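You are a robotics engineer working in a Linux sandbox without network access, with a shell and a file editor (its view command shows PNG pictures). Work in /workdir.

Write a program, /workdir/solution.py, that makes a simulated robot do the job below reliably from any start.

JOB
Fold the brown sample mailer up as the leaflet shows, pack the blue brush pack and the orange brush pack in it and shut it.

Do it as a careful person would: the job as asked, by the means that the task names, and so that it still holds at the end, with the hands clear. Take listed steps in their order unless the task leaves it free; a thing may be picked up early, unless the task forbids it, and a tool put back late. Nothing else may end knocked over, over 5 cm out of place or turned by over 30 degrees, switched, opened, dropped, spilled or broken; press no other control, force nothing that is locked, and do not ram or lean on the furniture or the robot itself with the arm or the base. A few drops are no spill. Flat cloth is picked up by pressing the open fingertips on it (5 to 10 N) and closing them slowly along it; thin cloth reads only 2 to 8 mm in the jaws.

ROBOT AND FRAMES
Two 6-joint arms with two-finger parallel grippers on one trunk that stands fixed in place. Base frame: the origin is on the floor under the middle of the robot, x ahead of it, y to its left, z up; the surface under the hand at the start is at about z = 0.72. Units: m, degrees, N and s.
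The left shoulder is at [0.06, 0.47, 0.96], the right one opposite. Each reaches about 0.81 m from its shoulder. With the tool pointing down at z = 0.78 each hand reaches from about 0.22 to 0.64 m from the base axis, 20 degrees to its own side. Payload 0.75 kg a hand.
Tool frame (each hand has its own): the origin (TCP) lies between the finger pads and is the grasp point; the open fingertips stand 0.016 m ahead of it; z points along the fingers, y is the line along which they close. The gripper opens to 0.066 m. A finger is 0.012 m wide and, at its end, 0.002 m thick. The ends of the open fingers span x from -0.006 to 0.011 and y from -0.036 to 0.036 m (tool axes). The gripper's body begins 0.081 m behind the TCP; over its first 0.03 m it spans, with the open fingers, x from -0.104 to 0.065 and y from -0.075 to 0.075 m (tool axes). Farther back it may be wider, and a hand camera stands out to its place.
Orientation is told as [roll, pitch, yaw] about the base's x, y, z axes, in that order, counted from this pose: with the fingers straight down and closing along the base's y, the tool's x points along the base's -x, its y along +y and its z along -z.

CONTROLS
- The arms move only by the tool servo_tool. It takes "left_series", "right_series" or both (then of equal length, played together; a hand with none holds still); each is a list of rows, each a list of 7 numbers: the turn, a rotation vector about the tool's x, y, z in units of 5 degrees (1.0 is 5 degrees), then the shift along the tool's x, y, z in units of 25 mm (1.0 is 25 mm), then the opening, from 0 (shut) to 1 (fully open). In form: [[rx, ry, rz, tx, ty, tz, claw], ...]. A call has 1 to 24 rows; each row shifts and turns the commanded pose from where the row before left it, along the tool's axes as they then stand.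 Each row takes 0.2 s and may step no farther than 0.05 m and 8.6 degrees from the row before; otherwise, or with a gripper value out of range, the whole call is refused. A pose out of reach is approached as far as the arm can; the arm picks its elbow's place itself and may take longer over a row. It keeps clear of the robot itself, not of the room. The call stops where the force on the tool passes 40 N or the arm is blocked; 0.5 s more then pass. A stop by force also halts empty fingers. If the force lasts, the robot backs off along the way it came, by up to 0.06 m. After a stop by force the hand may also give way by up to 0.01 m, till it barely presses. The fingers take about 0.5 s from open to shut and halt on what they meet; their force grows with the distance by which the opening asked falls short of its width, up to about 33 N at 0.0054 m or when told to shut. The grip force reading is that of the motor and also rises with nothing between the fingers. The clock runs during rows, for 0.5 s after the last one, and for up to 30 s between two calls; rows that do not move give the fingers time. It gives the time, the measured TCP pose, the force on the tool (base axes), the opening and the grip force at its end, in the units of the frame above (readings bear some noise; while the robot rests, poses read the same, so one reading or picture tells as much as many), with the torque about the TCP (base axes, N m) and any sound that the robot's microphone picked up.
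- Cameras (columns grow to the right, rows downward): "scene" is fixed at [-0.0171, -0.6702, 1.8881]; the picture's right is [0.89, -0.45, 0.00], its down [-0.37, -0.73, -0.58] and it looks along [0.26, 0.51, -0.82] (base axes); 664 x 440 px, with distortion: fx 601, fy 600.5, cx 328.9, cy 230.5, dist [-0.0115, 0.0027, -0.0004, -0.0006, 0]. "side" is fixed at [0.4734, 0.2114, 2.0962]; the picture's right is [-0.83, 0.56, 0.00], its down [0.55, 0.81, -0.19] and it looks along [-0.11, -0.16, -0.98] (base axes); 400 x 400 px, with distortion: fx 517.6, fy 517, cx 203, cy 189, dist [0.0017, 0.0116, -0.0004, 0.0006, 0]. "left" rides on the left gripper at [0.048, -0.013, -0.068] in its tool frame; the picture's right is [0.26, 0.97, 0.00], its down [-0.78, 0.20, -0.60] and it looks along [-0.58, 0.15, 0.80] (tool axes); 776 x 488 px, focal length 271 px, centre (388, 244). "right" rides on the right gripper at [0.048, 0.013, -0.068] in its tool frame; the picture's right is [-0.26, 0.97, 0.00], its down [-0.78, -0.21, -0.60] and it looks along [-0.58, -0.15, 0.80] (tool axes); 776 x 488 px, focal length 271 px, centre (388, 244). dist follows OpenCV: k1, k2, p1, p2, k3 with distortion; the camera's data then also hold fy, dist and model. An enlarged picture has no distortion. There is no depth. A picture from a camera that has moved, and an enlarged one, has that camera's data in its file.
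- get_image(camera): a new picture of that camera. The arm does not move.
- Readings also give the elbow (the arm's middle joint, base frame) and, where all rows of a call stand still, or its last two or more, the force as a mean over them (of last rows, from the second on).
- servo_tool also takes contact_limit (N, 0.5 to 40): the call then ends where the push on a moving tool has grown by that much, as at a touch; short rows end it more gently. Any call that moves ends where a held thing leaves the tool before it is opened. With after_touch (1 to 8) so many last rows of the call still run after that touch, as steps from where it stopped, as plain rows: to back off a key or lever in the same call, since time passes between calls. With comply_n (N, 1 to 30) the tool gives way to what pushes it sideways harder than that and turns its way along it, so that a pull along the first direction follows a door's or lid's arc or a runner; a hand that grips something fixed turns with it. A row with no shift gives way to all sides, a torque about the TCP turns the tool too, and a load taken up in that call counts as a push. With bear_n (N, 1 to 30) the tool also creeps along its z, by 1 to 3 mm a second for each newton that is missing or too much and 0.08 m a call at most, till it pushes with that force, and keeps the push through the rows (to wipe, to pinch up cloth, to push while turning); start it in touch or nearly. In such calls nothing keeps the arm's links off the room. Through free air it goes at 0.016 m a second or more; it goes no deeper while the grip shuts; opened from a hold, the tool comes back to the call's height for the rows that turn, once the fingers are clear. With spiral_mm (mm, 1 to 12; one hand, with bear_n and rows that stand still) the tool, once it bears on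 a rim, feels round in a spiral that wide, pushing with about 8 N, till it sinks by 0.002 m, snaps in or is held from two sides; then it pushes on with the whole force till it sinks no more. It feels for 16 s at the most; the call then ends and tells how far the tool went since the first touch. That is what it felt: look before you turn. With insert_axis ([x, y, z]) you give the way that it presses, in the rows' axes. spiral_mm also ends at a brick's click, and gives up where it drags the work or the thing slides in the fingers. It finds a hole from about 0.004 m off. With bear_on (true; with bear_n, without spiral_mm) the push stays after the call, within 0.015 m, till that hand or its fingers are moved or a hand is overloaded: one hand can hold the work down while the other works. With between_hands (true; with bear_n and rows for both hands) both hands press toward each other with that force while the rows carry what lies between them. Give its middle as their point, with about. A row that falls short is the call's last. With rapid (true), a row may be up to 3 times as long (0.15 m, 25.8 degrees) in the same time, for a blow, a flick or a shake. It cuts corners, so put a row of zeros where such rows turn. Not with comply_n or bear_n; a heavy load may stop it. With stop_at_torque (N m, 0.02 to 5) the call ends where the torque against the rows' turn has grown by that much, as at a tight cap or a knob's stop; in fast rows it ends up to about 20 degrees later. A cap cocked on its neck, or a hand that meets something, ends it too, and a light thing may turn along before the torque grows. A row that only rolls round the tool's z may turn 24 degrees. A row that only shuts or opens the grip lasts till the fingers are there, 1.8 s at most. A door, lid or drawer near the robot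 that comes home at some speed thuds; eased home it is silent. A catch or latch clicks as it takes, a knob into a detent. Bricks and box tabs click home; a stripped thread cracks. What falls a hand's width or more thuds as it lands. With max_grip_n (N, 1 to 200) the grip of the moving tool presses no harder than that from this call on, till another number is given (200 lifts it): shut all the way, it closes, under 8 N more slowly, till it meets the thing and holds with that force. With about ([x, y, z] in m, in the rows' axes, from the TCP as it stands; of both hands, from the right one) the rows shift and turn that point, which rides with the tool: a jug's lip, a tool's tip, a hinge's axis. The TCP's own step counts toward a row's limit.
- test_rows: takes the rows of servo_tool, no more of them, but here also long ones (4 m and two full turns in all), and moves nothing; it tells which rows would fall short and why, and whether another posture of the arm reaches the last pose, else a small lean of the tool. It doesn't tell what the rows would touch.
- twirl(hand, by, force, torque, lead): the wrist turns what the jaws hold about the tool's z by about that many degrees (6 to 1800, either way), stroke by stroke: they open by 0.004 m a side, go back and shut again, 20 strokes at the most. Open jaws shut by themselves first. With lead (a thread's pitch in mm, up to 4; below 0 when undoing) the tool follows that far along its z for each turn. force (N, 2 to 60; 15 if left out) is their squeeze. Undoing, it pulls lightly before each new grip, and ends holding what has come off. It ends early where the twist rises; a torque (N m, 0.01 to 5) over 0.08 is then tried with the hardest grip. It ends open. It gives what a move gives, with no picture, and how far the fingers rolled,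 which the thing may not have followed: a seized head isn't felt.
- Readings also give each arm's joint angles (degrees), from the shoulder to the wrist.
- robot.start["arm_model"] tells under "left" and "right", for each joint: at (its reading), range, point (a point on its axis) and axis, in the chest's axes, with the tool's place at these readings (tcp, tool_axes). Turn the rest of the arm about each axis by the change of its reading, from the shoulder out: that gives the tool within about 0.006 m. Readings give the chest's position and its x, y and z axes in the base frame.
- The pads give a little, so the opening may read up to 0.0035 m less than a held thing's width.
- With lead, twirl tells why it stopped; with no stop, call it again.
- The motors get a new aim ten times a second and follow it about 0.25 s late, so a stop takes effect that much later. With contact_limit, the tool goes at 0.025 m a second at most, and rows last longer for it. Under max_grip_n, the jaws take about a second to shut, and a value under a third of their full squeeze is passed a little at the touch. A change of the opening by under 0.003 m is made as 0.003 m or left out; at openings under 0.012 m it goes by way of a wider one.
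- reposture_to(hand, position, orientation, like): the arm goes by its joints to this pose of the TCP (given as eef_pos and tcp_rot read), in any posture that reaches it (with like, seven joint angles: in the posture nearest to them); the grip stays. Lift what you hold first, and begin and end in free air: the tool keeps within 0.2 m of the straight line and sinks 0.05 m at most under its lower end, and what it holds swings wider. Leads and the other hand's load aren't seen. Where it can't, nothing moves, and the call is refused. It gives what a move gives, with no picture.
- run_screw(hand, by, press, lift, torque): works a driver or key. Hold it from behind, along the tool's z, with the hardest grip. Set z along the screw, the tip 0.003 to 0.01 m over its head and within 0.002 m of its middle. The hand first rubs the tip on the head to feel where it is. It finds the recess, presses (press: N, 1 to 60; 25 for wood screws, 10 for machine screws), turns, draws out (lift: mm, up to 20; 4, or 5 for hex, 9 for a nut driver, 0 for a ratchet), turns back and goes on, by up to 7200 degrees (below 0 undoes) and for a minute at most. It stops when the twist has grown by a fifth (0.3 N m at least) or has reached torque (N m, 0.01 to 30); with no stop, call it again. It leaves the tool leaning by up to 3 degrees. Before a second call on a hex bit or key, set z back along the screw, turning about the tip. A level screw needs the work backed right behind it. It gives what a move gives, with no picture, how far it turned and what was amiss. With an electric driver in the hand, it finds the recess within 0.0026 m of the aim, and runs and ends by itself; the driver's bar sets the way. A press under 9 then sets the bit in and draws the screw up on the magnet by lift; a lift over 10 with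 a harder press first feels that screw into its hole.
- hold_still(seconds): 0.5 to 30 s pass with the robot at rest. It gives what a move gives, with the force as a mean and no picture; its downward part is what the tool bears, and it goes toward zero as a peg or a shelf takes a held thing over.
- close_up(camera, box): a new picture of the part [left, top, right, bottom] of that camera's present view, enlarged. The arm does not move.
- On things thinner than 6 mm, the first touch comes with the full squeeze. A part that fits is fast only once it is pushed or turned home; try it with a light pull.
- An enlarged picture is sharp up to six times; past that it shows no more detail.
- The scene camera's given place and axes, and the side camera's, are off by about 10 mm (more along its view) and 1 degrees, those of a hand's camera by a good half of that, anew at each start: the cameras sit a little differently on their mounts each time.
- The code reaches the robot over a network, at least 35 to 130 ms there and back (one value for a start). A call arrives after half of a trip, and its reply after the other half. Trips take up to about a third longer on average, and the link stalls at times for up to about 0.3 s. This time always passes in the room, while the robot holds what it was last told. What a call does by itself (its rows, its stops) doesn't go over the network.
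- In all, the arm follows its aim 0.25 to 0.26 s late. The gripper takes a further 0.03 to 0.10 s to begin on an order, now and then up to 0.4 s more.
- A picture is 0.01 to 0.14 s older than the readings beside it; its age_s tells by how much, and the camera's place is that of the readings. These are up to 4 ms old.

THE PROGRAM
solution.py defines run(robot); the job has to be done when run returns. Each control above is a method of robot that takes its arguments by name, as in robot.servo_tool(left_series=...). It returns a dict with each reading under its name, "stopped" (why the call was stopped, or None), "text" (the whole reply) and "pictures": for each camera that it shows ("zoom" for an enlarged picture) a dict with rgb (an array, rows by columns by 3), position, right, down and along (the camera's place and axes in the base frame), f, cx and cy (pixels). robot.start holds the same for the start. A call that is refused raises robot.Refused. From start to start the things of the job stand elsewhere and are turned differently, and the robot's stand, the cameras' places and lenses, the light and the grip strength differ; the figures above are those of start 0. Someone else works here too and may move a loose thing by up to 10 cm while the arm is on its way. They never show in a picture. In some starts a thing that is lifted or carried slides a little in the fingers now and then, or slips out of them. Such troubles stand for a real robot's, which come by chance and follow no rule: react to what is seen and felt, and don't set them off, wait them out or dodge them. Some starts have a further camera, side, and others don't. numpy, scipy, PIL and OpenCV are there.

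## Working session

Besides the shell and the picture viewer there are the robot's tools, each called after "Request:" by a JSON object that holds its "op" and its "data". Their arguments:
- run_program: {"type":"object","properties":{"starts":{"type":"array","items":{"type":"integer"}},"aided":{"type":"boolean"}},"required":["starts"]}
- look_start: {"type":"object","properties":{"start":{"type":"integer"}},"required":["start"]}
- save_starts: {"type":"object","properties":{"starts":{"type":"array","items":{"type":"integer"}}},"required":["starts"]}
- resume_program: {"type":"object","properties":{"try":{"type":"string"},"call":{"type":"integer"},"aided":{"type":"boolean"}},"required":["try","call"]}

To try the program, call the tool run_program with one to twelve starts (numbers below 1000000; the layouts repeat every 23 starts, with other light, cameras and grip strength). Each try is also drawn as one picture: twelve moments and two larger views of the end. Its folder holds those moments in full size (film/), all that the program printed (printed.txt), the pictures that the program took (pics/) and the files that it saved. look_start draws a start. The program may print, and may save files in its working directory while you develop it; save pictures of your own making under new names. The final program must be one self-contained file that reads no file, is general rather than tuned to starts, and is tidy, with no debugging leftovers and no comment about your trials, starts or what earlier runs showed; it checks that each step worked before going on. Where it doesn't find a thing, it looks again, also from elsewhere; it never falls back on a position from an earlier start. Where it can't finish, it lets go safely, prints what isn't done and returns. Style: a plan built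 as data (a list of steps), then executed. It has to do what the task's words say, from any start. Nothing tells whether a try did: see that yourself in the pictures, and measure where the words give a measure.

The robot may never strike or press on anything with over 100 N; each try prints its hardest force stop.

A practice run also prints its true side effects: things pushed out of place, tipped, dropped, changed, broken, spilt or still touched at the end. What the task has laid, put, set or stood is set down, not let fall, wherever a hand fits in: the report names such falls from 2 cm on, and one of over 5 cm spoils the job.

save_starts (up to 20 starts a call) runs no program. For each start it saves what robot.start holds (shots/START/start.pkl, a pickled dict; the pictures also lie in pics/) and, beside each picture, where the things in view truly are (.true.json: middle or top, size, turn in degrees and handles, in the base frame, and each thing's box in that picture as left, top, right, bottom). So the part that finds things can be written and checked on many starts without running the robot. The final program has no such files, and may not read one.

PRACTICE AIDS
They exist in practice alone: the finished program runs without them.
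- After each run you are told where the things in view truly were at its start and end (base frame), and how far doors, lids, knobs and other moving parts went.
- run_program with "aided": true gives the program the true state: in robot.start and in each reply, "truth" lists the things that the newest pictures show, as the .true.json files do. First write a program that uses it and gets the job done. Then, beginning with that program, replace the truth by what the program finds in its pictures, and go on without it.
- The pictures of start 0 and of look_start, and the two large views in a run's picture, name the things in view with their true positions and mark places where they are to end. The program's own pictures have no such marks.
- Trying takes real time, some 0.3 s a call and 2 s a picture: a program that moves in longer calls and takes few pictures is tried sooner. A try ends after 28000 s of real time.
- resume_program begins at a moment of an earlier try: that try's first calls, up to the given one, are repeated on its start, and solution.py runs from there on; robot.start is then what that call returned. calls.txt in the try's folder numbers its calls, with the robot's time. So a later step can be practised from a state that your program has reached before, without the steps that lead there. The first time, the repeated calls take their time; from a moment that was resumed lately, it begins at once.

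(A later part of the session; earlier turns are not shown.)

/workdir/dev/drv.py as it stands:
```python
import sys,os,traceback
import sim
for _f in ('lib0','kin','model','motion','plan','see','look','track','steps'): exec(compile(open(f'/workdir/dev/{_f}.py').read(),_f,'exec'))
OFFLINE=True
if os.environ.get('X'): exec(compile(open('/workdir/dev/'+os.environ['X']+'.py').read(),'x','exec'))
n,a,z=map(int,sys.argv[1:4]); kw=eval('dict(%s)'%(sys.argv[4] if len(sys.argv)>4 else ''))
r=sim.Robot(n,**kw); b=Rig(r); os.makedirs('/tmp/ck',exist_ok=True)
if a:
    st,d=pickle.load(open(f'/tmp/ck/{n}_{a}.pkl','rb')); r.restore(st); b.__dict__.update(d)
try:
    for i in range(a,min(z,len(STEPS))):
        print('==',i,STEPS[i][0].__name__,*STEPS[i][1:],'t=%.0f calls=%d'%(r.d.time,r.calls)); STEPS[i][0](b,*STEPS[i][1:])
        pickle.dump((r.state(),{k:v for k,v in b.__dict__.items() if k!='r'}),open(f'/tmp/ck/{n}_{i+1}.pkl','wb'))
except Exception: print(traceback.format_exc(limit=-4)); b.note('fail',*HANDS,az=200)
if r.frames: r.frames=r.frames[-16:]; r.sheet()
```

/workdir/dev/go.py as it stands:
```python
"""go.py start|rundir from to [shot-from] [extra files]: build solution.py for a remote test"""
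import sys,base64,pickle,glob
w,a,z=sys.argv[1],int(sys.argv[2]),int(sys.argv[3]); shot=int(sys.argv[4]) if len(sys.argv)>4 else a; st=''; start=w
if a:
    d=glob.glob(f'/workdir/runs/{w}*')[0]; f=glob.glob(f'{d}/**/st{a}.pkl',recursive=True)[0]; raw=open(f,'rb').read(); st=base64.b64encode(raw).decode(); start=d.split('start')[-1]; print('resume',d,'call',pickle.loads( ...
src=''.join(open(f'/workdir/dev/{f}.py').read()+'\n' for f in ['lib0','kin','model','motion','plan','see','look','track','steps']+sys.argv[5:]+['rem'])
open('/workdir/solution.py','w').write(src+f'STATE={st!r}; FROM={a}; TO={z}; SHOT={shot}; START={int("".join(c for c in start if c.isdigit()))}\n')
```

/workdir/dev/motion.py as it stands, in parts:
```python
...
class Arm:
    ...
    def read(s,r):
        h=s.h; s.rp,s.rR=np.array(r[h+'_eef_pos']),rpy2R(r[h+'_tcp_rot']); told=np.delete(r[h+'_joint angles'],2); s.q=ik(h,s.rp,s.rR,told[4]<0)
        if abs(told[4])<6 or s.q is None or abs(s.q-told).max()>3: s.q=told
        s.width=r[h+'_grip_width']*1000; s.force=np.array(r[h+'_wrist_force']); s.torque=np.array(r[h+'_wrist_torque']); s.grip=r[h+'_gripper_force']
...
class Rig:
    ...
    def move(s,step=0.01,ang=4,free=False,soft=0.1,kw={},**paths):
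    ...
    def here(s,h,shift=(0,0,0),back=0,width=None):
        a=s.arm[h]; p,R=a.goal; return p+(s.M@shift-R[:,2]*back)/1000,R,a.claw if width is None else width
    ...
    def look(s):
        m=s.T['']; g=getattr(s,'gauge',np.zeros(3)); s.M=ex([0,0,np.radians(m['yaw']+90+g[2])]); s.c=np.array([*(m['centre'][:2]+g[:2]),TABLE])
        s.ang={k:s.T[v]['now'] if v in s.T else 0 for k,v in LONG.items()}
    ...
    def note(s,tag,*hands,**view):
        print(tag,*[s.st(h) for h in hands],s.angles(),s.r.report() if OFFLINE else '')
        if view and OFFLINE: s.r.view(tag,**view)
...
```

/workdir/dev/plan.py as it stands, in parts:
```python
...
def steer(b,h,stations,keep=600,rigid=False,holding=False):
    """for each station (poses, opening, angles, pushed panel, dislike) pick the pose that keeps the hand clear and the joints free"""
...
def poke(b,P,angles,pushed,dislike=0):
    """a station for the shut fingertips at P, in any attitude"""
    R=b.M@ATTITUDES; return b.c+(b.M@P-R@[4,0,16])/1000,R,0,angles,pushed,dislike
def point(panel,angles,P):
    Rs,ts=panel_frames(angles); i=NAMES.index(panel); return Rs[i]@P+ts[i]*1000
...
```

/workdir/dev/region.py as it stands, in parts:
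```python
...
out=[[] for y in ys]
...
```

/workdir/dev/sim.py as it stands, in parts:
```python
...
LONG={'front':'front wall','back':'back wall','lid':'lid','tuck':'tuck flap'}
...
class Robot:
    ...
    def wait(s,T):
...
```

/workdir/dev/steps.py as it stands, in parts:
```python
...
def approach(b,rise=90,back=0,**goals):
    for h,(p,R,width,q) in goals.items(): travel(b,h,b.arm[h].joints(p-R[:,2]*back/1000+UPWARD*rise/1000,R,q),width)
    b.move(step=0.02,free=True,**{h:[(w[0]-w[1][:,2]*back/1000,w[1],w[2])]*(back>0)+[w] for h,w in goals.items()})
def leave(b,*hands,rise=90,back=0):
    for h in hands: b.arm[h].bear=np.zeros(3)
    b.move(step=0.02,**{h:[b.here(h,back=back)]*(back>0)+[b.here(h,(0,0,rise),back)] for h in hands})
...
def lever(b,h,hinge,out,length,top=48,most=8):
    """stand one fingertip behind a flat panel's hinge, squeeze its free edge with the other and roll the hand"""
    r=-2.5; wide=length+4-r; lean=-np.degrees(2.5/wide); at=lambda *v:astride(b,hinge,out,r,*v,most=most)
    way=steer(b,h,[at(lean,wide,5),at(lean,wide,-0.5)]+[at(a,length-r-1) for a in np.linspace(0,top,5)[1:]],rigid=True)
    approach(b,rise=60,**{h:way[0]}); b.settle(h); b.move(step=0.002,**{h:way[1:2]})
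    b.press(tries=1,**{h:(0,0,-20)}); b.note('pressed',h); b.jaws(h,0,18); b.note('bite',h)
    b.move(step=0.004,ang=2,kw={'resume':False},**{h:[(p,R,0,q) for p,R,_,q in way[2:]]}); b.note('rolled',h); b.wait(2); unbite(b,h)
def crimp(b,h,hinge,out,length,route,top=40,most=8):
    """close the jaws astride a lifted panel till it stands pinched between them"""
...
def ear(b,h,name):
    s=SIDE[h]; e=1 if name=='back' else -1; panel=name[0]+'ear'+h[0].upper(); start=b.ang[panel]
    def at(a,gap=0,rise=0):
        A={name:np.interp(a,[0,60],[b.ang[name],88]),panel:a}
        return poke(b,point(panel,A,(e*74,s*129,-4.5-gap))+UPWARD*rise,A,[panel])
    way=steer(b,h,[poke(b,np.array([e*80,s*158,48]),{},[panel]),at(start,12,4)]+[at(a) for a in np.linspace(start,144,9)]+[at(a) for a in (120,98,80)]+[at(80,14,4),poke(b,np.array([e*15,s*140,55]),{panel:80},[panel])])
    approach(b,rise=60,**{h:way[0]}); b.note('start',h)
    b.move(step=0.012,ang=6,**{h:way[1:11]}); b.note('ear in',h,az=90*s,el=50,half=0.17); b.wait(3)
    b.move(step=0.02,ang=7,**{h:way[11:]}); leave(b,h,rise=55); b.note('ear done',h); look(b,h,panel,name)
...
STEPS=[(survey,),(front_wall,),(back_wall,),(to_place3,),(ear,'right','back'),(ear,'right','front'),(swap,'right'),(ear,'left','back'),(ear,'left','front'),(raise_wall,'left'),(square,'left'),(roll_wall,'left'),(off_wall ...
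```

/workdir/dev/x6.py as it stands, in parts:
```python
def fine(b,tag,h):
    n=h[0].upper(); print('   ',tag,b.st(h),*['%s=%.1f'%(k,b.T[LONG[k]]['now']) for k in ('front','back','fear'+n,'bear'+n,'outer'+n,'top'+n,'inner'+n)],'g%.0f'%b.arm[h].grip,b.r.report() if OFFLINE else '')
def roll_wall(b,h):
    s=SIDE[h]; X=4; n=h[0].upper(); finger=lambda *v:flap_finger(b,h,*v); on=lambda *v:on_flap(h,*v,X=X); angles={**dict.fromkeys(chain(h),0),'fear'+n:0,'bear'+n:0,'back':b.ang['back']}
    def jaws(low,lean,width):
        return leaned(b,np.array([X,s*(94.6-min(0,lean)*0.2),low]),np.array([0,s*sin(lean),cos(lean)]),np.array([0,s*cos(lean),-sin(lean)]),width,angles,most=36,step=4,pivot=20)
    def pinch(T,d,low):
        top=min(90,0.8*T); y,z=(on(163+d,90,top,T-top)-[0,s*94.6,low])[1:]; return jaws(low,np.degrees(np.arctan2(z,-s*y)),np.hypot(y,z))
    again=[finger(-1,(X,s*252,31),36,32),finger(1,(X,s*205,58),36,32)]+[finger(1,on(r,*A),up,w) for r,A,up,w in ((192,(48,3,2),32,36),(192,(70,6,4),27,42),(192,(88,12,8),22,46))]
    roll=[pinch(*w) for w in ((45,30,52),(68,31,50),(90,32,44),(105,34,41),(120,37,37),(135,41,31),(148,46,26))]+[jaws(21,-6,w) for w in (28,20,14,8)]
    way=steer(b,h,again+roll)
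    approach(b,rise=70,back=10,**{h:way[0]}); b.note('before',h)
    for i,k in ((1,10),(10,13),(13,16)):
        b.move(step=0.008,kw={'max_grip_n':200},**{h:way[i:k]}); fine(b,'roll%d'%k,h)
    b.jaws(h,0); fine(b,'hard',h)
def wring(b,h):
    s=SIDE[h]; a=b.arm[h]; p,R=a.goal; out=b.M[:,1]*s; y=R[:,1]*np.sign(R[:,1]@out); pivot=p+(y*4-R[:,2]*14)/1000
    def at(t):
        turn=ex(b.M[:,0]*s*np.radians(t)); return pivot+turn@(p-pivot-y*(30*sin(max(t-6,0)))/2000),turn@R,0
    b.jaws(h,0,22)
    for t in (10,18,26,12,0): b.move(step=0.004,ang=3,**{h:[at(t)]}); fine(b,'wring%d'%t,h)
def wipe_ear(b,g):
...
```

Request:
{"op": "resume_program", "data": {"try": "046_start12", "call": 230, "aided": true}}

```text
start 12: the program ran to its end; ended at 612 s after 58 calls; force stops 0; side effects: mailer right back ear is still touched; picture: runs/053_start12/film.png
truly, at the start (base frame, m): brown sample mailer middle [0.359, 0.101, 0.721], turned -59.0 degrees; blue brush pack middle [0.473, -0.228, 0.733], turned -70.0 degrees; brown sample mailer inside top [0.362, 0.103, 0.723], turned -59.0 degrees; orange brush pack middle [0.398, -0.256, 0.733], turned -70.0 degrees; black sample tray middle [0.435, -0.242, 0.724], turned -160.0 degrees; brown sample mailer front wall middle [0.288, 0.058, 0.721], turned to 0.0 degrees (shut 90.0, open 0.0); brown sample mailer left outer wall middle [0.295, 0.208, 0.721], turned to -0.0 degrees (shut 90.0, open 0.0); brown sample mailer back wall middle [0.43, 0.143, 0.721], turned to -0.0 degrees (shut 90.0, open 0.0); brown sample mailer left front ear middle [0.231, 0.155, 0.721], turned to -0.0 degrees (shut 90.0, open 0.0); brown sample mailer left back ear middle [0.371, 0.239, 0.721], turned to 0.0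 degrees (shut 90.0, open 0.0); brown sample mailer left wall top middle [0.277, 0.238, 0.721], turned to -0.0 degrees (shut 90.0, open 0.0); brown sample mailer right outer wall middle [0.423, -0.007, 0.721], turned to -0.0 degrees (shut 90.0, open 0.0); brown sample mailer right front ear middle [0.347, -0.038, 0.721], turned to -0.0 degrees (shut 90.0, open 0.0); brown sample mailer left inner wall middle [0.259, 0.267, 0.721], turned to -0.0 degrees (shut 90.0, open 0.0); brown sample mailer right back ear middle [0.487, 0.046, 0.721], turned to 0.0 degrees (shut 90.0, open 0.0); brown sample mailer right inner wall middle [0.459, -0.066, 0.721], turned to -0.0 degrees (shut 90.0, open 0.0)
truly, at the end (base frame, m): brown sample mailer middle [0.348, 0.109, 0.721], turned -95.0 degrees; blue brush pack middle [0.473, -0.228, 0.733], turned -70.0 degrees; brown sample mailer inside top [0.352, 0.108, 0.723], turned -95.0 degrees; orange brush pack middle [0.398, -0.256, 0.733], turned -70.0 degrees; brown sample mailer right back ear middle [0.37, 0.015, 0.752], turned to 87.0 degrees (shut 90.0, open 0.0); brown sample mailer right outer wall middle [0.337, -0.016, 0.722], turned to 0.7 degrees (shut 90.0, open 0.0); brown sample mailer right front ear middle [0.3, 0.019, 0.757], turned to 82.4 degrees (shut 90.0, open 0.0); brown sample mailer right wall top middle [0.335, -0.051, 0.722], turned to -0.1 degrees (shut 90.0, open 0.0); brown sample mailer left inner wall middle [0.356, 0.215, 0.788], turned to 72.6 degrees (shut 90.0, open 0.0); brown sample mailer right lid wing middle [0.393, 0.0, 0.834], turned to 0.3 degrees (shut 90.0, open 0.0); brown sample mailer left front ear middle [0.316, 0.204, 0.757], turned to 83.1 degrees (shut 90.0, open 0.0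); brown sample mailer back wall middle [0.4, 0.104, 0.753], turned to 88.6 degrees (shut 90.0, open 0.0); brown sample mailer right inner wall middle [0.332, -0.084, 0.723], turned to 0.1 degrees (shut 90.0, open 0.0); brown sample mailer left wall top middle [0.359, 0.243, 0.773], turned to 34.5 degrees (shut 90.0, open 0.0); brown sample mailer left lid wing middle [0.41, 0.209, 0.834], turned to 0.1 degrees (shut 90.0, open 0.0); brown sample mailer front wall middle [0.286, 0.114, 0.751], turned to 71.4 degrees (shut 90.0, open 0.0)
truly, parts that move: brown sample mailer front wall turns from 90 (shut) to 0 (open) degrees: 0 at the start, 0 to 87.9 on the way, 71.4 at the end; brown sample mailer left outer wall turns from 90 (shut) to 0 (open) degrees: -0 at the start, -0 to 90.4 on the way, 89.7 at the end; brown sample mailer back wall turns from 90 (shut) to 0 (open) degrees: -0 at the start, -0 to 88.6 on the way, 88.6 at the end; brown sample mailer left front ear turns from 90 (shut) to 0 (open) degrees: -0 at the start, -0 to 90.7 on the way, 83.1 at the end; brown sample mailer left back ear turns from 90 (shut) to 0 (open) degrees: 0 at the start, 0 to 96.6 on the way, 83.7 at the end; brown sample mailer left wall top turns from 90 (shut) to 0 (open) degrees: -0 at the start, -0 to 66.1 on the way, 34.5 at the end; brown sample mailer right outer wall turns from 90 (shut) to 0 (open) degrees: -0 at the start, -0 to 2.4 on the way, 0.7 at the end; brown sample mailer right front ear turns from 90 (shut) to 0 (open) degrees: -0 at the start, -0 to 82.7 on the way, 82.4 at the end
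```

```bash
cd /workdir && cut -c1-190 runs/053_start12/log.txt | tail -n +9
```

```text
raised l[  6 222 173] F[ 0 -1 -2] w66 fearL=83 outerL=46 topL=1 innerL=1 |m [ 2 -5] -0 t0 
   travel left 4 12 [64. 42.]
== 10 roll_wall left 523.1 244 real 89
   steer 16 [33, 34, 41, 47, 35, 30, 33, 30, 28, 24, 20, 15, 13, 18, 18, 18] (54,90,180) (63,90,180) (43,108,-172) (27,152,-174) (21,-164,178) (17,-160,178)
   travel left 3 7 [42. 29.]
before l[  4 242  44] F[-1  0  1] w32 bearL=80 |m [-1  1] 1 t0 
    roll10 l[14 74 43] F[-3  6  4] w40 front=86.7 back=75.2 fearL=90.0 bearL=96.6 outerL=90.4 topL=66.1 innerL=58.3 g3 
    roll13 l[13 80 23] F[0 4 6] w29 front=86.7 back=75.2 fearL=90.0 bearL=93.0 outerL=90.4 topL=58.3 innerL=99.7 g3 
    roll16 l[10 90 22] F[ 2 -2 -3] w10 front=87.1 back=75.5 fearL=89.9 bearL=90.0 outerL=90.4 topL=56.9 innerL=121.4 g11 
    hard l[11 90 23] F[ 1  1 -3] w8 front=87.1 back=75.8 fearL=89.9 bearL=90.1 outerL=90.4 topL=56.8 innerL=122.5 g33 
== 11 wring left 546.1 253 real 152
    wring10 l[11 93 24] F[-2  8  4] w15 front=87.1 back=76.4 fearL=89.9 bearL=90.0 outerL=90.4 topL=57.7 innerL=121.7 g20 
    wring18 l[11 96 23] F[-3  8  5] w22 front=87.1 back=76.8 fearL=89.9 bearL=90.1 outerL=90.4 topL=57.7 innerL=121.7 g22 
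    wring26 l[12 98 24] F[-3  8  7] w29 front=87.1 back=77.1 fearL=89.9 bearL=90.1 outerL=90.4 topL=57.8 innerL=121.6 g20 
    wring12 l[12 93 24] F[0 1 1] w16 front=87.1 back=77.5 fearL=89.9 bearL=90.0 outerL=90.4 topL=57.5 innerL=121.8 g17 
    wring0 l[11 90 24] F[ 1 -1 -1] w9 front=87.1 back=77.8 fearL=89.9 bearL=89.9 outerL=90.4 topL=57.9 innerL=121.6 g17 
== 12 wipe_ear right 556.6 259 real 183
    free l[ 6 91 24] F[ 1 -1 -2] w9 front=87.1 back=78.5 fearL=89.9 bearL=89.9 outerL=90.4 topL=58.6 innerL=120.9 g19 
   steer 11 [19, 16, 16, 24] (16,-180,180) (16,-180,180)
   travel right 3 5 [266.  27.]
ear pinched r[ 26 -89  39] F[-2 -4  3] w3 back=79 fearL=90 bearL=90 outerL=90 topL=59 innerL=120 bearR=92 outerR=1 |m [0 0] 1 t1 
wiped r[ 22 -92  29] F[4 4 7] w3 bearR=88 |m [ 0 -1] 1 t1 
    wiped l[ 6 91 26] F[ 0 -1  0] w8 front=87.1 back=79.3 fearL=89.9 bearL=89.9 outerL=90.4 topL=59.5 innerL=120.0 g19 
== 13 wring left 581.5 269 real 246
    wring10 l[ 6 92 26] F[-3  4  8] w14 front=87.1 back=79.5 fearL=90.0 bearL=90.0 outerL=90.4 topL=61.4 innerL=118.3 g22 
    wring18 l[ 7 95 26] F[-2  3  8] w21 front=87.1 back=79.7 fearL=90.0 bearL=90.0 outerL=90.4 topL=62.7 innerL=117.0 g22 
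    wring26 l[ 7 96 26] F[-4  6 10] w28 front=87.1 back=79.9 fearL=90.0 bearL=90.0 outerL=90.4 topL=63.4 innerL=116.4 g21 
    wring12 l[ 6 91 26] F[0 0 1] w15 front=87.0 back=80.1 fearL=90.0 bearL=90.0 outerL=90.4 topL=60.3 innerL=119.3 g17 
    wring0 l[ 5 88 24] F[ 2 -3 -2] w8 front=87.0 back=80.2 fearL=89.9 bearL=90.0 outerL=90.4 topL=59.8 innerL=119.7 g19 
== 14 dither left 592.0 275 real 276
    jaws12 l[ 5 88 24] F[ 2 -4 -2] w12 front=87.0 back=82.3 fearL=89.9 bearL=89.9 outerL=90.4 topL=57.9 innerL=120.1 g0 
    jaws16 l[ 5 89 24] F[ 2 -3 -2] w16 front=87.0 back=83.0 fearL=89.7 bearL=89.7 outerL=90.2 topL=57.0 innerL=118.6 g0 
    jaws0 l[ 5 89 24] F[ 1 -3  0] w8 front=87.0 back=83.2 fearL=89.9 bearL=89.9 outerL=90.4 topL=58.2 innerL=121.3 g33 
    jaws20 l[ 5 89 25] F[ 3 -3 -2] w20 front=87.0 back=84.0 fearL=89.5 bearL=89.5 outerL=90.0 topL=55.4 innerL=117.2 g0 
== 15 off_wall left 597.5 279 real 290
side done l[ -9  86 120] F[-1  1 -2] w26 back=86 fearL=83 bearL=83 topL=34 innerL=73 |m [ 0 -2] -1 t0 
   travel left 4 1 [23. 38.]
end 611.7 288 real 330
```

```bash
cd /workdir/dev && cat > x7.py <<'E'
exec(open('/workdir/dev/x6.py').read()) if OFFLINE else None
def decay(b,h,times=(0.5,2,3,5,10,15)):
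    t0=b.last['clock']; out=[]
    for t in (0,)+tuple(times):
        if t: b.wait(t); b.move(**{h:[b.here(h)]})
        out.append('%.0f:%.1f/%.1f'%(b.last['clock']-t0,b.T[LONG['back']]['now'],b.T.get('lid',{'now':0})['now']))
    print('   decay',*out)
def lean(b,h,total,times):
    s=SIDE[h]; b.look(); start=b.ang['back']+b.ang['lid']
    def at(a,gap=0,out=0): A={'back':min(a-b.ang['lid'],91),'lid':max(a-91,b.ang['lid'])}; return poke(b,point('lid',A,(208,s*(68+out),-3-gap)),A,['lid','tuck','wing'+h[0].upper()])
    way=steer(b,h,[at(start,22,25),at(start,14),at(90),at(total),at(90),at(80),at(80,10,25)],rigid=True)
    approach(b,rise=40,back=20,**{h:way[0]}); b.move(**{h:way[1:2]}); b.move(step=0.008,**{h:way[2:4]}); b.note('pushed',h,az=90,el=10); b.wait(2)
    b.move(step=0.004,**{h:way[4:6]}); decay(b,h,times); b.move(**{h:way[6:]}); leave(b,h,rise=40,back=20); b.look()
STEPS[10:]=[(lean,'left',93,(0.5,2,3,5,10,15)),(lean,'left',103,(2,5,10)),(lean,'left',110,(2,5,10)),(roll_wall,'left'),(wring,'left'),(dither,'left'),(off_wall,'left')]
E
X=x7 timeout 550 python3 drv.py 12 10 14 "mu_f=0.9,mu_c=0.7,mu_t=0.8" 2>&1 | cut -c1-170 | tail -50
```

```text
== 10 lean left 93 (0.5, 2, 3, 5, 10, 15) t=290 calls=139
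   steer 1 [54, 34, 26, 25, 26, 34, 56] (64,80,-6) (64,80,-6) (64,80,-6)
pushed l[ 50  68 158] F[0 0 0] w0 back=89 lid=7 bearL=85 outerL=47 |m [0 0] 0 t0 R.tipp>front:24 R.tipm>front:24 L.tipp>lid:0
   decay 0:83.2/4.0 2:83.2/4.0 5:83.2/4.0 9:83.2/4.0 15:83.2/4.0 26:83.2/4.0 42:83.2/4.0
== 11 lean left 103 (2, 5, 10) t=348 calls=160
   steer 1 [53, 33, 27, 21, 27, 34, 57] (64,80,-6) (64,80,-6) (64,80,-6)
pushed l[ 33  68 156] F[0 0 0] w0 back=93 lid=12 bearL=88 outerL=48 |m [0 0] 0 t0 R.tipp>front:24 R.tipm>front:24 L.tipp>lid:0 L.tipp>wingL:0
   decay 0:83.7/6.8 3:83.7/6.8 9:83.7/6.8 20:83.7/6.8
== 12 lean left 110 (2, 5, 10) t=384 calls=174
   steer 1 [50, 30, 27, 15, 27, 36, 59] (64,80,-6) (64,80,-6) (64,80,-6)
pushed l[ 27  70 155] F[3 4 1] w0 lid=14 tuck=-3 |m [-2  1] 1 t0 R.tipp>front:25 R.tipm>front:25 L.tipp>lid:5 L.tipp>wingL:3 R.rail>tuck:4
   decay 0:83.9/8.3 3:83.9/8.3 9:83.9/8.3 20:83.9/8.3
== 13 roll_wall left t=420 calls=188
   steer 22 [29, 30, 38, 42, 32, 27, 12, 16, 16, 16, 16, 16, 12, 13, 14, 14] (54,100,-174) (63,99,-173) (44,113,-169) (24,147,-175) (21,-164,178) (21,-164,178)
before l[  4 243  44] F[0 0 0] w32 back=84 lid=8 tuck=0 bearL=80 |m [0 0] -0 t0 R.tipp>front:25 R.tipm>front:24 L.tipp>lid:4 R.rail>tuck:3 L.tipp>wingL:1
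    roll10 l[12 74 43] F[0 0 2] w42 front=87.4 back=82.9 fearL=89.7 bearL=89.7 outerL=90.4 topL=75.3 innerL=47.4 g0 R.tipp>front:24 R.tipm>front:24 L.tipp>innerL:3 L.tipm
    roll13 l[12 82 21] F[0 1 2] w28 front=87.5 back=83.9 fearL=89.4 bearL=89.4 outerL=90.1 topL=89.3 innerL=71.5 g1 R.tipp>front:22 R.tipm>front:23 L.tipm>outerL:4 L.tipp
    roll16 l[12 90 21] F[ 1 -1  0] w10 front=87.5 back=83.9 fearL=89.8 bearL=89.9 outerL=90.7 topL=70.0 innerL=110.8 g12 R.tipp>front:23 R.tipm>front:23 L.tipm>outerL:17 
    hard l[12 90 22] F[-1  0  0] w10 front=87.6 back=83.9 fearL=89.8 bearL=89.9 outerL=90.8 topL=69.9 innerL=110.9 g22 R.tipp>front:24 R.tipm>front:24 L.tipm>outerL:23 L.
```

```bash
cd /workdir/dev && sed -i "s/'left',103,/'left',100,/; s/'left',110,/'left',105,/" x7.py && python3 go.py 046_start12 9 17 9 x6 x7
```

```text
resume /workdir/runs/046_start12 call 230
```

Request:
{"op": "resume_program", "data": {"try": "046_start12", "call": 230, "aided": true}}

```text
start 12: the program ran to its end; ended at 733 s after 91 calls; force stops 0; side effects: mailer front is still touched; picture: runs/054_start12/film.png
truly, at the start (base frame, m): brown sample mailer middle [0.359, 0.101, 0.721], turned -59.0 degrees; blue brush pack middle [0.473, -0.228, 0.733], turned -70.0 degrees; brown sample mailer inside top [0.362, 0.103, 0.723], turned -59.0 degrees; orange brush pack middle [0.398, -0.256, 0.733], turned -70.0 degrees; black sample tray middle [0.435, -0.242, 0.724], turned -160.0 degrees; brown sample mailer front wall middle [0.288, 0.058, 0.721], turned to 0.0 degrees (shut 90.0, open 0.0); brown sample mailer left outer wall middle [0.295, 0.208, 0.721], turned to -0.0 degrees (shut 90.0, open 0.0); brown sample mailer back wall middle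 [0.43, 0.143, 0.721], turned to -0.0 degrees (shut 90.0, open 0.0); brown sample mailer left front ear middle [0.231, 0.155, 0.721], turned to -0.0 degrees (shut 90.0, open 0.0); brown sample mailer left back ear middle [0.371, 0.239, 0.721], turned to 0.0 degrees (shut 90.0, open 0.0); brown sample mailer left wall top middle [0.277, 0.238, 0.721], turned to -0.0 degrees (shut 90.0, open 0.0); brown sample mailer right outer wall middle [0.423, -0.007, 0.721], turned to -0.0 degrees (shut 90.0, open 0.0); brown sample mailer right front ear middle [0.347, -0.038, 0.721], turned to -0.0 degrees (shut 90.0, open 0.0); brown sample mailer left inner wall middle [0.259, 0.267, 0.721], turned to -0.0 degrees (shut 90.0, open 0.0); brown sample mailer right back ear middle [0.487, 0.046, 0.721], turned to 0.0 degrees (shut 90.0, open 0.0); brown sample mailer right inner wall middle [0.459, -0.066, 0.721], turned to -0.0 degrees (shut 90.0, open 0.0)
truly, at the end (base frame, m): brown sample mailer middle [0.341, 0.117, 0.724], turned -90.0 degrees; blue brush pack middle [0.473, -0.228, 0.733], turned -70.0 degrees; brown sample mailer inside top [0.345, 0.117, 0.725], turned -90.0 degrees; orange brush pack middle [0.398, -0.256, 0.733], turned -70.0 degrees; brown sample mailer right front ear middle [0.31, 0.023, 0.753], turned to 82.5 degrees (shut 90.0, open 0.0); brown sample mailer left wall top middle [0.341, 0.248, 0.78], turned to 40.8 degrees (shut 90.0, open 0.0); brown sample mailer left inner wall middle [0.341, 0.218, 0.792], turned to 69.5 degrees (shut 90.0, open 0.0); brown sample mailer front wall middle [0.288, 0.116, 0.755], turned to 86.9 degrees (shut 90.0, open 0.0); brown sample mailer left lid wing middle [0.413, 0.219, 0.837], turned to 0.1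 degrees (shut 90.0, open 0.0); brown sample mailer left outer wall middle [0.341, 0.229, 0.751], turned to 51.8 degrees (shut 90.0, open 0.0); brown sample mailer left back ear middle [0.376, 0.21, 0.759], turned to 79.8 degrees (shut 90.0, open 0.0); brown sample mailer left front ear middle [0.31, 0.208, 0.757], turned to 83.9 degrees (shut 90.0, open 0.0); brown sample mailer right back ear middle [0.376, 0.022, 0.755], turned to 80.0 degrees (shut 90.0, open 0.0); brown sample mailer right outer wall middle [0.341, -0.008, 0.722], turned to 1.3 degrees (shut 90.0, open 0.0); brown sample mailer right wall top middle [0.341, -0.043, 0.722], turned to -0.1 degrees (shut 90.0, open 0.0); brown sample mailer back wall middle [0.398, 0.116, 0.755], turned to 79.6 degrees (shut 90.0, open 0.0)
truly, parts that move: brown sample mailer front wall turns from 90 (shut) to 0 (open) degrees: 0 at the start, 0 to 87.9 on the way, 86.9 at the end; brown sample mailer left outer wall turns from 90 (shut) to 0 (open) degrees: -0 at the start, -0 to 90.4 on the way, 51.8 at the end; brown sample mailer back wall turns from 90 (shut) to 0 (open) degrees: -0 at the start, -0 to 92.7 on the way, 79.6 at the end; brown sample mailer left front ear turns from 90 (shut) to 0 (open) degrees: -0 at the start, -0 to 90.1 on the way, 83.9 at the end; brown sample mailer left back ear turns from 90 (shut) to 0 (open) degrees: 0 at the start, 0 to 90.2 on the way, 79.8 at the end; brown sample mailer left wall top turns from 90 (shut) to 0 (open) degrees: -0 at the start, -0 to 72.5 on the way, 40.8 at the end; brown sample mailer right outer wall turns from 90 (shut) to 0 (open) degrees: -0 at the start, -0 to 2.2 on the way, 1.3 at the end; brown sample mailer right front ear turns from 90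 (shut) to 0 (open) degrees: -0 at the start, -0 to 82.7 on the way, 82.5 at the end
```

```bash
cd /workdir && cut -c1-190 runs/054_start12/log.txt | tail -n +9 | grep -v "travel\|steer"
```

```text
raised l[  7 222 173] F[-1  0 -2] w66 fearL=83 outerL=46 topL=1 innerL=1 |m [ 2 -5] -0 t0 
== 10 lean left 93 (0.5, 2, 3, 5, 10, 15) 523.2 244 real 98
pushed l[ 49  68 160] F[ 4  0 -1] w0 back=91 lid=2 bearL=87 |m [-1  0] 1 t1 
   decay 0:83.5/1.4 2:83.5/1.4 6:83.5/1.4 11:83.5/1.4 18:83.5/1.4 30:83.5/1.4 47:83.4/1.4
== 11 lean left 100 (2, 5, 10) 594.5 266 real 281
pushed l[ 39  68 159] F[4 0 0] w0 back=93 lid=6 bearL=88 |m [-1  0] 1 t0 
   decay 0:83.5/1.4 4:83.5/1.4 11:83.5/1.4 23:83.3/1.4
== 12 lean left 105 (2, 5, 10) 637.3 280 real 387
pushed l[ 33  67 160] F[4 0 1] w0 front=88 lid=9 |m [0 0] 1 t1 
   decay 0:83.5/1.4 4:83.5/1.4 11:83.5/1.4 23:83.3/1.4
== 13 roll_wall left 680.5 294 real 504
before l[  3 242  44] F[-1  0  1] w32 back=83 lid=1 bearL=80 outerL=42 |m [0 0] 1 t0 
    roll10 l[11 74 45] F[-3  5  4] w41 front=86.9 back=80.7 fearL=90.0 bearL=90.0 outerL=90.4 topL=69.7 innerL=52.1 g2 
    roll13 l[10 81 20] F[-2  3  4] w26 front=87.0 back=81.0 fearL=89.8 bearL=89.9 outerL=90.3 topL=68.8 innerL=92.8 g1 
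    roll16 l[11 90 21] F[ 2 -3  0] w9 front=87.0 back=81.0 fearL=89.8 bearL=89.9 outerL=90.3 topL=67.7 innerL=112.3 g17 
    hard l[11 90 21] F[ 1 -2  0] w8 front=87.0 back=81.0 fearL=89.9 bearL=89.9 outerL=90.3 topL=66.7 innerL=113.3 g33 
== 14 wring left 700.6 302 real 568
    wring10 l[11 93 23] F[-3  5  5] w14 front=87.0 back=81.0 fearL=90.0 bearL=90.0 outerL=90.4 topL=70.4 innerL=109.6 g20 
    wring18 l[11 96 23] F[-3  7  7] w22 front=87.1 back=81.1 fearL=90.0 bearL=90.0 outerL=90.4 topL=71.6 innerL=108.5 g21 
    wring26 l[12 98 23] F[-3  7  5] w29 front=87.1 back=81.2 fearL=90.0 bearL=90.0 outerL=90.4 topL=72.5 innerL=107.6 g22 
    wring12 l[11 93 24] F[0 1 2] w16 front=87.1 back=81.2 fearL=90.0 bearL=90.0 outerL=90.4 topL=60.9 innerL=118.8 g18 
    wring0 l[11 90 23] F[ 1 -1 -1] w9 front=87.1 back=81.2 fearL=89.9 bearL=90.0 outerL=90.4 topL=60.4 innerL=119.2 g18 
== 15 dither left 711.0 308 real 604
    jaws12 l[11 90 23] F[ 2 -2 -1] w12 front=87.0 back=81.2 fearL=89.6 bearL=89.6 outerL=90.1 topL=60.9 innerL=116.1 g0 
    jaws16 l[11 90 23] F[ 2 -2 -2] w16 front=87.0 back=81.2 fearL=89.5 bearL=89.5 outerL=89.9 topL=60.6 innerL=113.8 g0 
    jaws0 l[11 91 23] F[2 0 0] w8 front=87.1 back=81.2 fearL=89.9 bearL=89.9 outerL=90.3 topL=62.3 innerL=117.5 g33 
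    jaws20 l[11 90 24] F[ 1 -2 -2] w20 front=87.1 back=81.2 fearL=89.4 bearL=89.4 outerL=89.7 topL=61.0 innerL=111.2 g0 
== 16 off_wall left 716.4 312 real 621
side done l[ -5  86 120] F[ 0  1 -3] w26 back=81 lid=0 outerL=52 topL=41 innerL=70 outerR=2 |m [0 2] 1 t1 
end 732.4 321 real 671
```

```bash
cd /workdir && grep -h "^push\|^pressed\|^open\|^ear in\|^over\|^done\|^off " runs/04[0-6]*/log.txt runs/03[0-9]*/log.txt | grep "back=1\|ear.=1[34]\|front=1\|back=[78]" | cut -c1-140 | tail -32; grep -n "hinge\|range\|solref" dev/sim.py | head -20 | cut -c1-260
```

```text
over l[-41 -41   7] F[-8  5 11] w10 front=127 |m [4 0] -1 t0 
open l[ 4 85 38] F[1 0 0] w51 back=117 bearL=4 |m [-1 -1] 2 t0 
push l[-2 86 23] F[ 3 -1  4] w51 back=134 lid=1 bearL=0 |m [-1 -1] 2 t0 
pressed l[-5 86 18] F[ 6  0 14] w52 back=142 bearL=-14 bearR=-12 |m [-1 -1] 2 t0 
off l[40 85 51] F[-3  0  1] w55 back=83 bearL=-2 bearR=-1 |m [-5 -1] 3 t0 
ear in r[ 25 -60  25] F[-2 -3  2] w0 back=74 bearR=140 |m [ 0 -1] 1 t0 
ear in r[-25 -61  25] F[-2 -3  1] w0 fearR=143 |m [0 0] 1 t0 
ear in l[24 62 23] F[-3  3  2] w0 bearL=139 |m [0 1] 1 t0 
ear in l[-25  62  25] F[-2  0  2] w0 fearL=145 |m [ 2 -2] -0 t0 
31:        return f'<body name="{n}"><joint name="{n}" pos="{h[0]/1000} {h[1]/1000} 0" axis="{ax[0]} {ax[1]} 0" stiffness="{k}" damping="{k*0.03}" armature="4e-5" range="{-0.15 if n in ("lid","tuck") else -1.0} {2.8 if n[1:4]==EAR else 2.46}" solreflimit=".005
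38:        J=lambda i,ax:f'<joint name="{h}{i}" axis="{ax}" armature="{0.25 if i<3 else 0.04}" solreffriction=".004 1" solimpfriction=".999 .9999 .001" frictionloss="0.1"/>'
39:        C=f'contype="{2 if sg>0 else 4}" conaffinity="{5 if sg>0 else 3}" friction="{mu_f}" rgba="{".3 .3 .5 1" if sg>0 else ".3 .5 .3 1"}" density="300" priority="1" solref=".004 1" solimp=".99 .998 .001"'
40:        fing=''.join(f'<body name="{h}f{nm}" gravcomp="1"><joint name="{h}f{nm}" type="slide" axis="0 {s} 0" range="0 .033" armature="0.5" damping="1"/><geom name="{h}.tip{nm}" type="mesh" mesh="tip{nm}" {C}/><geom name="{h}.fin{nm}" type="mesh" mesh="fin{n
46:        for i in range(6): act+=f'<position name="{h}{i}" joint="{h}{i}" kp="{SIM_KP[i]*57.3}" kv="{SIM_KP[i]*57.3*0.08}"/>'
47:        act+=f'<position name="{h}g" joint="{h}fp" kp="24000" kv="300" forcerange="-66 66"/>'
48:        eq+=f'<joint joint1="{h}fp" joint2="{h}fm" solref=".004 1" solimp=".99 .999 .001"/>'; exc+=f'<exclude body1="{h}fp" body2="{h}fm"/>'
53:    for (x,y,a),n,c in zip(lay['packs'],('blue','orange'),('.2 .3 .8 1','.9 .4 .1 1')): things+=f'<body name="{n}" pos="{x} {y} .733" euler="0 0 {np.radians(a)}"><freejoint/><geom name="{n}" type="box" size=".0675 .019 .009" mass=".03" rgba="{c}"/></body>'
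55:<default><geom solref=".006 1" solimp=".95 .99 .001" friction="{mu_c}"/></default><asset>{"".join(mesh)}</asset><worldbody>
63:        s.qi={h:np.array([m.joint(h+str(i)).qposadr[0] for i in range(6)]) for h in ('left','right')}; s.vi={h:np.array([m.joint(h+str(i)).dofadr[0] for i in range(6)]) for h in s.qi}
69:        s.gname=[m.geom(i).name.replace('front0','front').replace('front1','front').replace('front2','front').rstrip('01234') for i in range(m.ngeom)]; s.maxgrip={h:200 for h in s.qi}
75:        for _ in range(int(round(T/0.1))):
79:                F=min(45,s.maxgrip[h]); m.actuator_forcerange[s.ai[h]+6]=(-F,66)
80:            for k in range(5):
103:            if not any(arm) and {A.split('.')[0],B.split('.')[0]}<={'tray','table','blue','orange'}: continue
111:        for n,nm,off in (('floor','brown sample mailer',-90),('blue','blue brush pack',0),('orange','orange brush pack',0),('tray','black sample tray',0)):
134:        for i in range(n):
143:            for k in range(T):
153:        for k in range(T): s.aim[hand]=a+(b-a)*(k+1)/T; s.wait(0.1)
158:        for i in range(m.ngeom):grep: runs/03[0-9]*/log.txt: No such file or directory
```

```bash
cd /workdir/dev && python3 - <<'E'
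s=open('steps.py').read()
s=s.replace("np.linspace(start,144,9)]+[at(a) for a in (120,98,80)]+[at(80,14,4),poke(b,np.array([e*15,s*140,55]),{panel:80},[panel])])","np.linspace(start,157,9)]+[at(a) for a in (130,105,86)]+[at(86,14,4),poke(b,np.array([e*15,s*140,55]),{panel:86},[panel])])")
s=s.replace("az=90*s,el=50,half=0.17); b.wait(3)","az=90*s,el=50,half=0.17); b.wait(4)")
open('steps.py','w').write(s)
s=open('x6.py').read()
s=s.replace("b.jaws(h,0,22)\n    for t in (10,18,26,12,0): b.move(step=0.004,ang=3,**{h:[at(t)]}); fine(b,'wring%d'%t,h)","b.jaws(h,0,18)\n    for t in (8,14,20): b.move(step=0.004,ang=3,**{h:[at(t)]}); fine(b,'wring%d'%t,h)\n    b.jaws(h,24); fine(b,'eased',h); b.jaws(h,36); fine(b,'open',h); b.move(**{h:[(p,R,36)]})")
s=s.replace("((1,10),(10,13),(13,16))","((1,4),(4,5),(5,6),(6,8),(8,10),(10,13),(13,14),(14,15),(15,16))").replace("    b.jaws(h,0); fine(b,'hard',h)\n","    b.jaws(h,12); fine(b,'eased',h)\n")
open('x6.py','w').write(s)
s=open('x7.py').read()
s=s[:s.index('STEPS[10:]')]+"STEPS[9:]=[(ear,'left','back'),(ear,'left','front'),(raise_wall,'left'),(lean,'left',108,(1,)),(roll_wall,'left'),(wring,'left'),(off_wall,'left')]\n"
open('x7.py','w').write(s)
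E
X=x7 timeout 550 python3 drv.py 12 9 16 "mu_f=0.9,mu_c=0.7,mu_t=0.8" 2>&1 | grep -v "travel" | cut -c1-170 | tail -50
```

```text
== 9 ear left back t=265 calls=128
   steer 55 [36, 15, 14, 12, 8, 12, 11, 8, 7, 4, 1, 7, 11, 10, 16, 45] (48,110,-174) (48,94,-179) (48,94,-179) (48,110,-160) (48,110,-160) (48,110,-160)
start l[ 80 158  48] F[0 0 0] w0  |m [0 0] -0 t0 R.tipp>front:22 R.tipm>front:23
ear in l[33 57 25] F[-1  2  2] w0 back=79 fearL=92 bearL=152 |m [0 0] -0 t0 R.tipp>front:24 R.tipm>front:25 L.tipp>bearL:3 L.finp>fearL:2 L.finm>fearL:2
ear done l[ 15 140 110] F[0 0 0] w0 back=83 fearL=83 bearL=91 |m [-1  0] 1 t0 R.tipp>front:25 R.tipm>front:26 L.finm>fearL:7 L.tipp>bearL:2
== 10 ear left front t=281 calls=135
   steer 7 [29, 27, 22, 17, 14, 14, 15, 14, 12, 13, 11, 13, 13, 21, 34, 54] (56,58,155) (40,90,180) (40,90,180) (48,78,176) (40,90,180) (40,90,180)
start l[-80 158  48] F[0 0 0] w0  |m [0 0] -0 t0 R.tipp>front:23 R.tipm>front:24
ear in l[-30  57  26] F[1 2 0] w0 fearL=154 |m [0 0] -0 t0 R.tipp>front:23 R.tipm>front:24 L.tipp>fearL:3
ear done l[-15 140 110] F[0 0 0] w0 fearL=92 |m [0 0] -0 t0 R.tipp>front:24 R.tipm>front:26 L.tipp>fearL:2
== 11 raise_wall left t=297 calls=141
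   steer 3 [20, 18, 23, 33, 42, 43, 23, 49, 61, 77] (45,90,180) (52,90,180) (64,90,180) (56,90,180)
before l[-24 218  36] F[0 0 0] w66 back=75 lid=2 |m [3 0] -1 t17 R.tipp>front:25 R.tipm>front:26
in l[-23 187  34] F[0 3 0] w66 front=89 |m [ 5 -2] -1 t16 R.tipp>front:22 R.tipm>front:23 L.tipm>innerL:3
up l[  6  75 117] F[0 1 0] w66 front=88 back=83 lid=3 outerL=87 topL=9 innerL=6 |m [ 3 -4] -1 t0 R.tipp>front:25 R.tipm>front:25 L.tipm>innerL:4 L.finm>tabL:4 L.finm>inne
raised l[  6 222 172] F[0 0 0] w66 outerL=47 topL=5 innerL=4 |m [ 2 -3] -1 t0 R.tipp>front:25 R.tipm>front:24 L.tipm>innerL:1
== 12 lean left 108 (1,) t=319 calls=151
   steer 1 [49, 30, 27, 18, 27, 30, 50] (64,80,174) (64,80,174) (64,80,174)
pushed l[ 28  69 155] F[3 3 1] w0 back=93 lid=14 tuck=-2 |m [-2  1] 1 t0 R.tipp>front:25 R.tipm>front:24 L.tipm>lid:4 L.tipm>wingL:1 R.rail>tuck:3
   decay 0:83.9/7.4 2:83.9/7.4
== 13 roll_wall left t=339 calls=162
   steer 17 [29, 30, 38, 43, 33, 27, 13, 17, 17, 17, 17, 17, 12, 13, 14, 14] (54,100,-174) (63,99,-173) (44,113,-169) (24,147,-175) (21,-164,178) (21,-164,178)
before l[  4 243  44] F[0 0 0] w32 back=84 lid=7 tuck=0 |m [0 0] -0 t0 R.tipp>front:25 R.tipm>front:24 L.tipm>lid:3 R.rail>tuck:2 L.tipm>wingL:0
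    roll4 l[  4 132  77] F[0 0 0] w42 front=87.4 back=83.9 fearL=91.9 bearL=90.7 outerL=69.3 topL=8.3 innerL=6.2 g0 R.tipp>front:24 R.tipm>front:23 L.tipp>innerL:1
    roll5 l[ 4 96 77] F[0 1 0] w46 front=87.4 back=83.9 fearL=91.9 bearL=90.7 outerL=88.2 topL=11.6 innerL=8.8 g0 R.tipp>front:23 R.tipm>front:23 L.tipp>innerL:1
    roll6 l[ 8 82 72] F[-1  1  0] w47 front=87.4 back=83.9 fearL=93.1 bearL=91.6 outerL=90.7 topL=28.9 innerL=17.6 g0 R.tipp>front:24 R.tipm>front:24 L.tipp>innerL:2
    roll8 l[11 75 56] F[0 1 1] w46 front=87.4 back=83.9 fearL=93.2 bearL=91.6 outerL=90.7 topL=60.1 innerL=33.7 g0 R.tipp>front:24 R.tipm>front:24 L.tipp>innerL:1 L.tipm>
    roll10 l[12 74 43] F[0 0 2] w42 front=87.5 back=83.9 fearL=92.4 bearL=90.9 outerL=90.6 topL=75.1 innerL=47.5 g0 R.tipp>front:24 R.tipm>front:23 L.tipp>innerL:3 L.tipm
    roll13 l[12 82 21] F[1 0 2] w28 front=87.5 back=83.9 fearL=91.9 bearL=90.7 outerL=90.6 topL=87.7 innerL=72.9 g1 R.tipp>front:24 R.tipm>front:24 L.tipm>outerL:4 L.tipp
    roll14 l[12 86 21] F[1 0 0] w21 front=87.6 back=83.9 fearL=91.9 bearL=90.7 outerL=90.3 topL=78.0 innerL=91.5 g3 R.tipp>front:24 R.tipm>front:24 L.tipm>outerL:17 L.tip
    roll15 l[12 89 21] F[1 0 0] w15 front=87.6 back=83.9 fearL=91.9 bearL=90.7 outerL=90.6 topL=71.4 innerL=104.7 g4 R.tipp>front:23 R.tipm>front:24 L.tipm>outerL:6 L.tip
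    roll16 l[12 91 21] F[ 1 -1  0] w10 front=87.6 back=83.9 fearL=89.8 bearL=90.0 outerL=90.7 topL=70.4 innerL=110.3 g13 R.tipp>front:23 R.tipm>front:23 L.tipm>outerL:14 
  ! click
    eased l[11 91 21] F[0 0 0] w12 front=87.4 back=84.0 fearL=89.9 bearL=89.7 outerL=89.3 topL=90.0 innerL=90.7 g0 R.tipp>front:24 R.tipm>front:24 L.tipp>innerL:1
== 14 wring left t=363 calls=175
    wring8 l[11 93 22] F[ 0 -2  0] w16 front=88.0 back=84.3 fearL=90.0 bearL=90.1 outerL=90.8 topL=93.4 innerL=87.8 g9 R.tipp>front:44 R.tipm>front:38 L.tipm>outerL:12 L.
    wring14 l[12 94 23] F[1 1 3] w20 front=88.0 back=84.9 fearL=90.0 bearL=90.1 outerL=90.9 topL=94.2 innerL=86.7 g9 R.tipp>front:23 R.tipm>front:23 L.finm>outerL:11 L.ti
    wring20 l[13 96 23] F[0 1 4] w25 front=87.9 back=85.2 fearL=90.1 bearL=90.1 outerL=90.9 topL=93.7 innerL=87.2 g9 R.tipp>front:25 R.tipm>front:24 L.finm>outerL:12 L.ti
    eased l[13 96 23] F[2 1 5] w25 front=87.8 back=84.8 fearL=90.0 bearL=90.1 outerL=90.8 topL=92.7 innerL=88.3 g7 R.tipp>front:23 R.tipm>front:25 L.finm>outerL:26 L.tipp
    open l[11 97 21] F[0 0 0] w36 front=87.8 back=84.0 fearL=90.3 bearL=90.4 outerL=90.6 topL=90.4 innerL=90.1 g0 R.tipp>front:23 R.tipm>front:24
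== 15 off_wall left t=374 calls=182
side done l[ -6  87 117] F[0 0 0] w26 fearL=90 outerL=91 topL=90 innerL=90 |m [0 0] -0 t0 R.tipp>front:24 R.tipm>front:24
```

```bash
cd /workdir/dev && python3 go.py 046_start12 9 16 9 x6 x7
```

```text
resume /workdir/runs/046_start12 call 230
```

Request:
{"op": "resume_program", "data": {"try": "046_start12", "call": 230, "aided": true}}

```text
start 12: the program ran to its end; ended at 687 s after 81 calls; force stops 0; side effects: mailer front is still touched; picture: runs/055_start12/film.png
truly, at the start (base frame, m): brown sample mailer middle [0.359, 0.101, 0.721], turned -59.0 degrees; blue brush pack middle [0.473, -0.228, 0.733], turned -70.0 degrees; brown sample mailer inside top [0.362, 0.103, 0.723], turned -59.0 degrees; orange brush pack middle [0.398, -0.256, 0.733], turned -70.0 degrees; black sample tray middle [0.435, -0.242, 0.724], turned -160.0 degrees; brown sample mailer front wall middle [0.288, 0.058, 0.721], turned to 0.0 degrees (shut 90.0, open 0.0); brown sample mailer left outer wall middle [0.295, 0.208, 0.721], turned to -0.0 degrees (shut 90.0, open 0.0); brown sample mailer back wall middle [0.43, 0.143, 0.721], turned to -0.0 degrees (shut 90.0, open 0.0); brown sample mailer left front ear middle [0.231, 0.155, 0.721], turned to -0.0 degrees (shut 90.0, open 0.0); brown sample mailer left back ear middle [0.371, 0.239, 0.721], turned to 0.0 degrees (shut 90.0, open 0.0); brown sample mailer left wall top middle [0.277, 0.238, 0.721], turned to -0.0 degrees (shut 90.0, open 0.0); brown sample mailer right outer wall middle [0.423, -0.007, 0.721], turned to -0.0 degrees (shut 90.0, open 0.0); brown sample mailer right front ear middle [0.347, -0.038, 0.721], turned to -0.0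 degrees (shut 90.0, open 0.0); brown sample mailer left inner wall middle [0.259, 0.267, 0.721], turned to -0.0 degrees (shut 90.0, open 0.0); brown sample mailer right back ear middle [0.487, 0.046, 0.721], turned to 0.0 degrees (shut 90.0, open 0.0); brown sample mailer right inner wall middle [0.459, -0.066, 0.721], turned to -0.0 degrees (shut 90.0, open 0.0)
truly, at the end (base frame, m): brown sample mailer middle [0.342, 0.119, 0.73], turned -90.0 degrees; blue brush pack middle [0.473, -0.228, 0.733], turned -70.0 degrees; brown sample mailer inside top [0.346, 0.119, 0.732], turned -90.0 degrees; orange brush pack middle [0.398, -0.256, 0.733], turned -70.0 degrees; brown sample mailer right front ear middle [0.311, 0.025, 0.758], turned to 82.5 degrees (shut 90.0, open 0.0); brown sample mailer front wall middle [0.289, 0.118, 0.761], turned to 88.5 degrees (shut 90.0, open 0.0); brown sample mailer left back ear middle [0.372, 0.208, 0.763], turned to 89.4 degrees (shut 90.0, open 0.0); brown sample mailer left lid wing middle [0.396, 0.221, 0.845], turned to 0.1 degrees (shut 90.0, open 0.0); brown sample mailer left wall top middle [0.342, 0.207, 0.796], turned to 80.3 degrees (shut 90.0, open 0.0); brown sample mailer left outer wall middle [0.342, 0.211, 0.764], turned to 89.6 degrees (shut 90.0, open 0.0); brown sample mailer left inner wall middle [0.342, 0.204, 0.766], turned to 98.9 degrees (shut 90.0, open 0.0); brown sample mailer right back ear middle [0.371, 0.024, 0.758], turned to 80.0 degrees (shut 90.0, open 0.0); brown sample mailer right outer wall middle [0.341, -0.006, 0.727], turned to 0.7 degrees (shut 90.0, open 0.0); brown sample mailer left front ear middle [0.312, 0.208, 0.763], turned to 89.4 degrees (shut 90.0, open 0.0); brown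 sample mailer right wall top middle [0.34, -0.041, 0.727], turned to -0.1 degrees (shut 90.0, open 0.0); brown sample mailer back wall middle [0.394, 0.118, 0.762], turned to 88.6 degrees (shut 90.0, open 0.0)
truly, parts that move: brown sample mailer front wall turns from 90 (shut) to 0 (open) degrees: 0 at the start, 0 to 88.5 on the way, 88.5 at the end; brown sample mailer left outer wall turns from 90 (shut) to 0 (open) degrees: -0 at the start, -0 to 90.5 on the way, 89.6 at the end; brown sample mailer back wall turns from 90 (shut) to 0 (open) degrees: -0 at the start, -0 to 92.7 on the way, 88.6 at the end; brown sample mailer left front ear turns from 90 (shut) to 0 (open) degrees: -0 at the start, -0 to 158.3 on the way, 89.4 at the end; brown sample mailer left back ear turns from 90 (shut) to 0 (open) degrees: 0 at the start, 0 to 152.6 on the way, 89.4 at the end; brown sample mailer left wall top turns from 90 (shut) to 0 (open) degrees: -0 at the start, -0 to 90.8 on the way, 80.3 at the end; brown sample mailer right outer wall turns from 90 (shut) to 0 (open) degrees: -0 at the start, -0 to 1.3 on the way, 0.7 at the end; brown sample mailer right front ear turns from 90 (shut) to 0 (open) degrees: -0 at the start, -0 to 82.7 on the way, 82.5 at the end
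```

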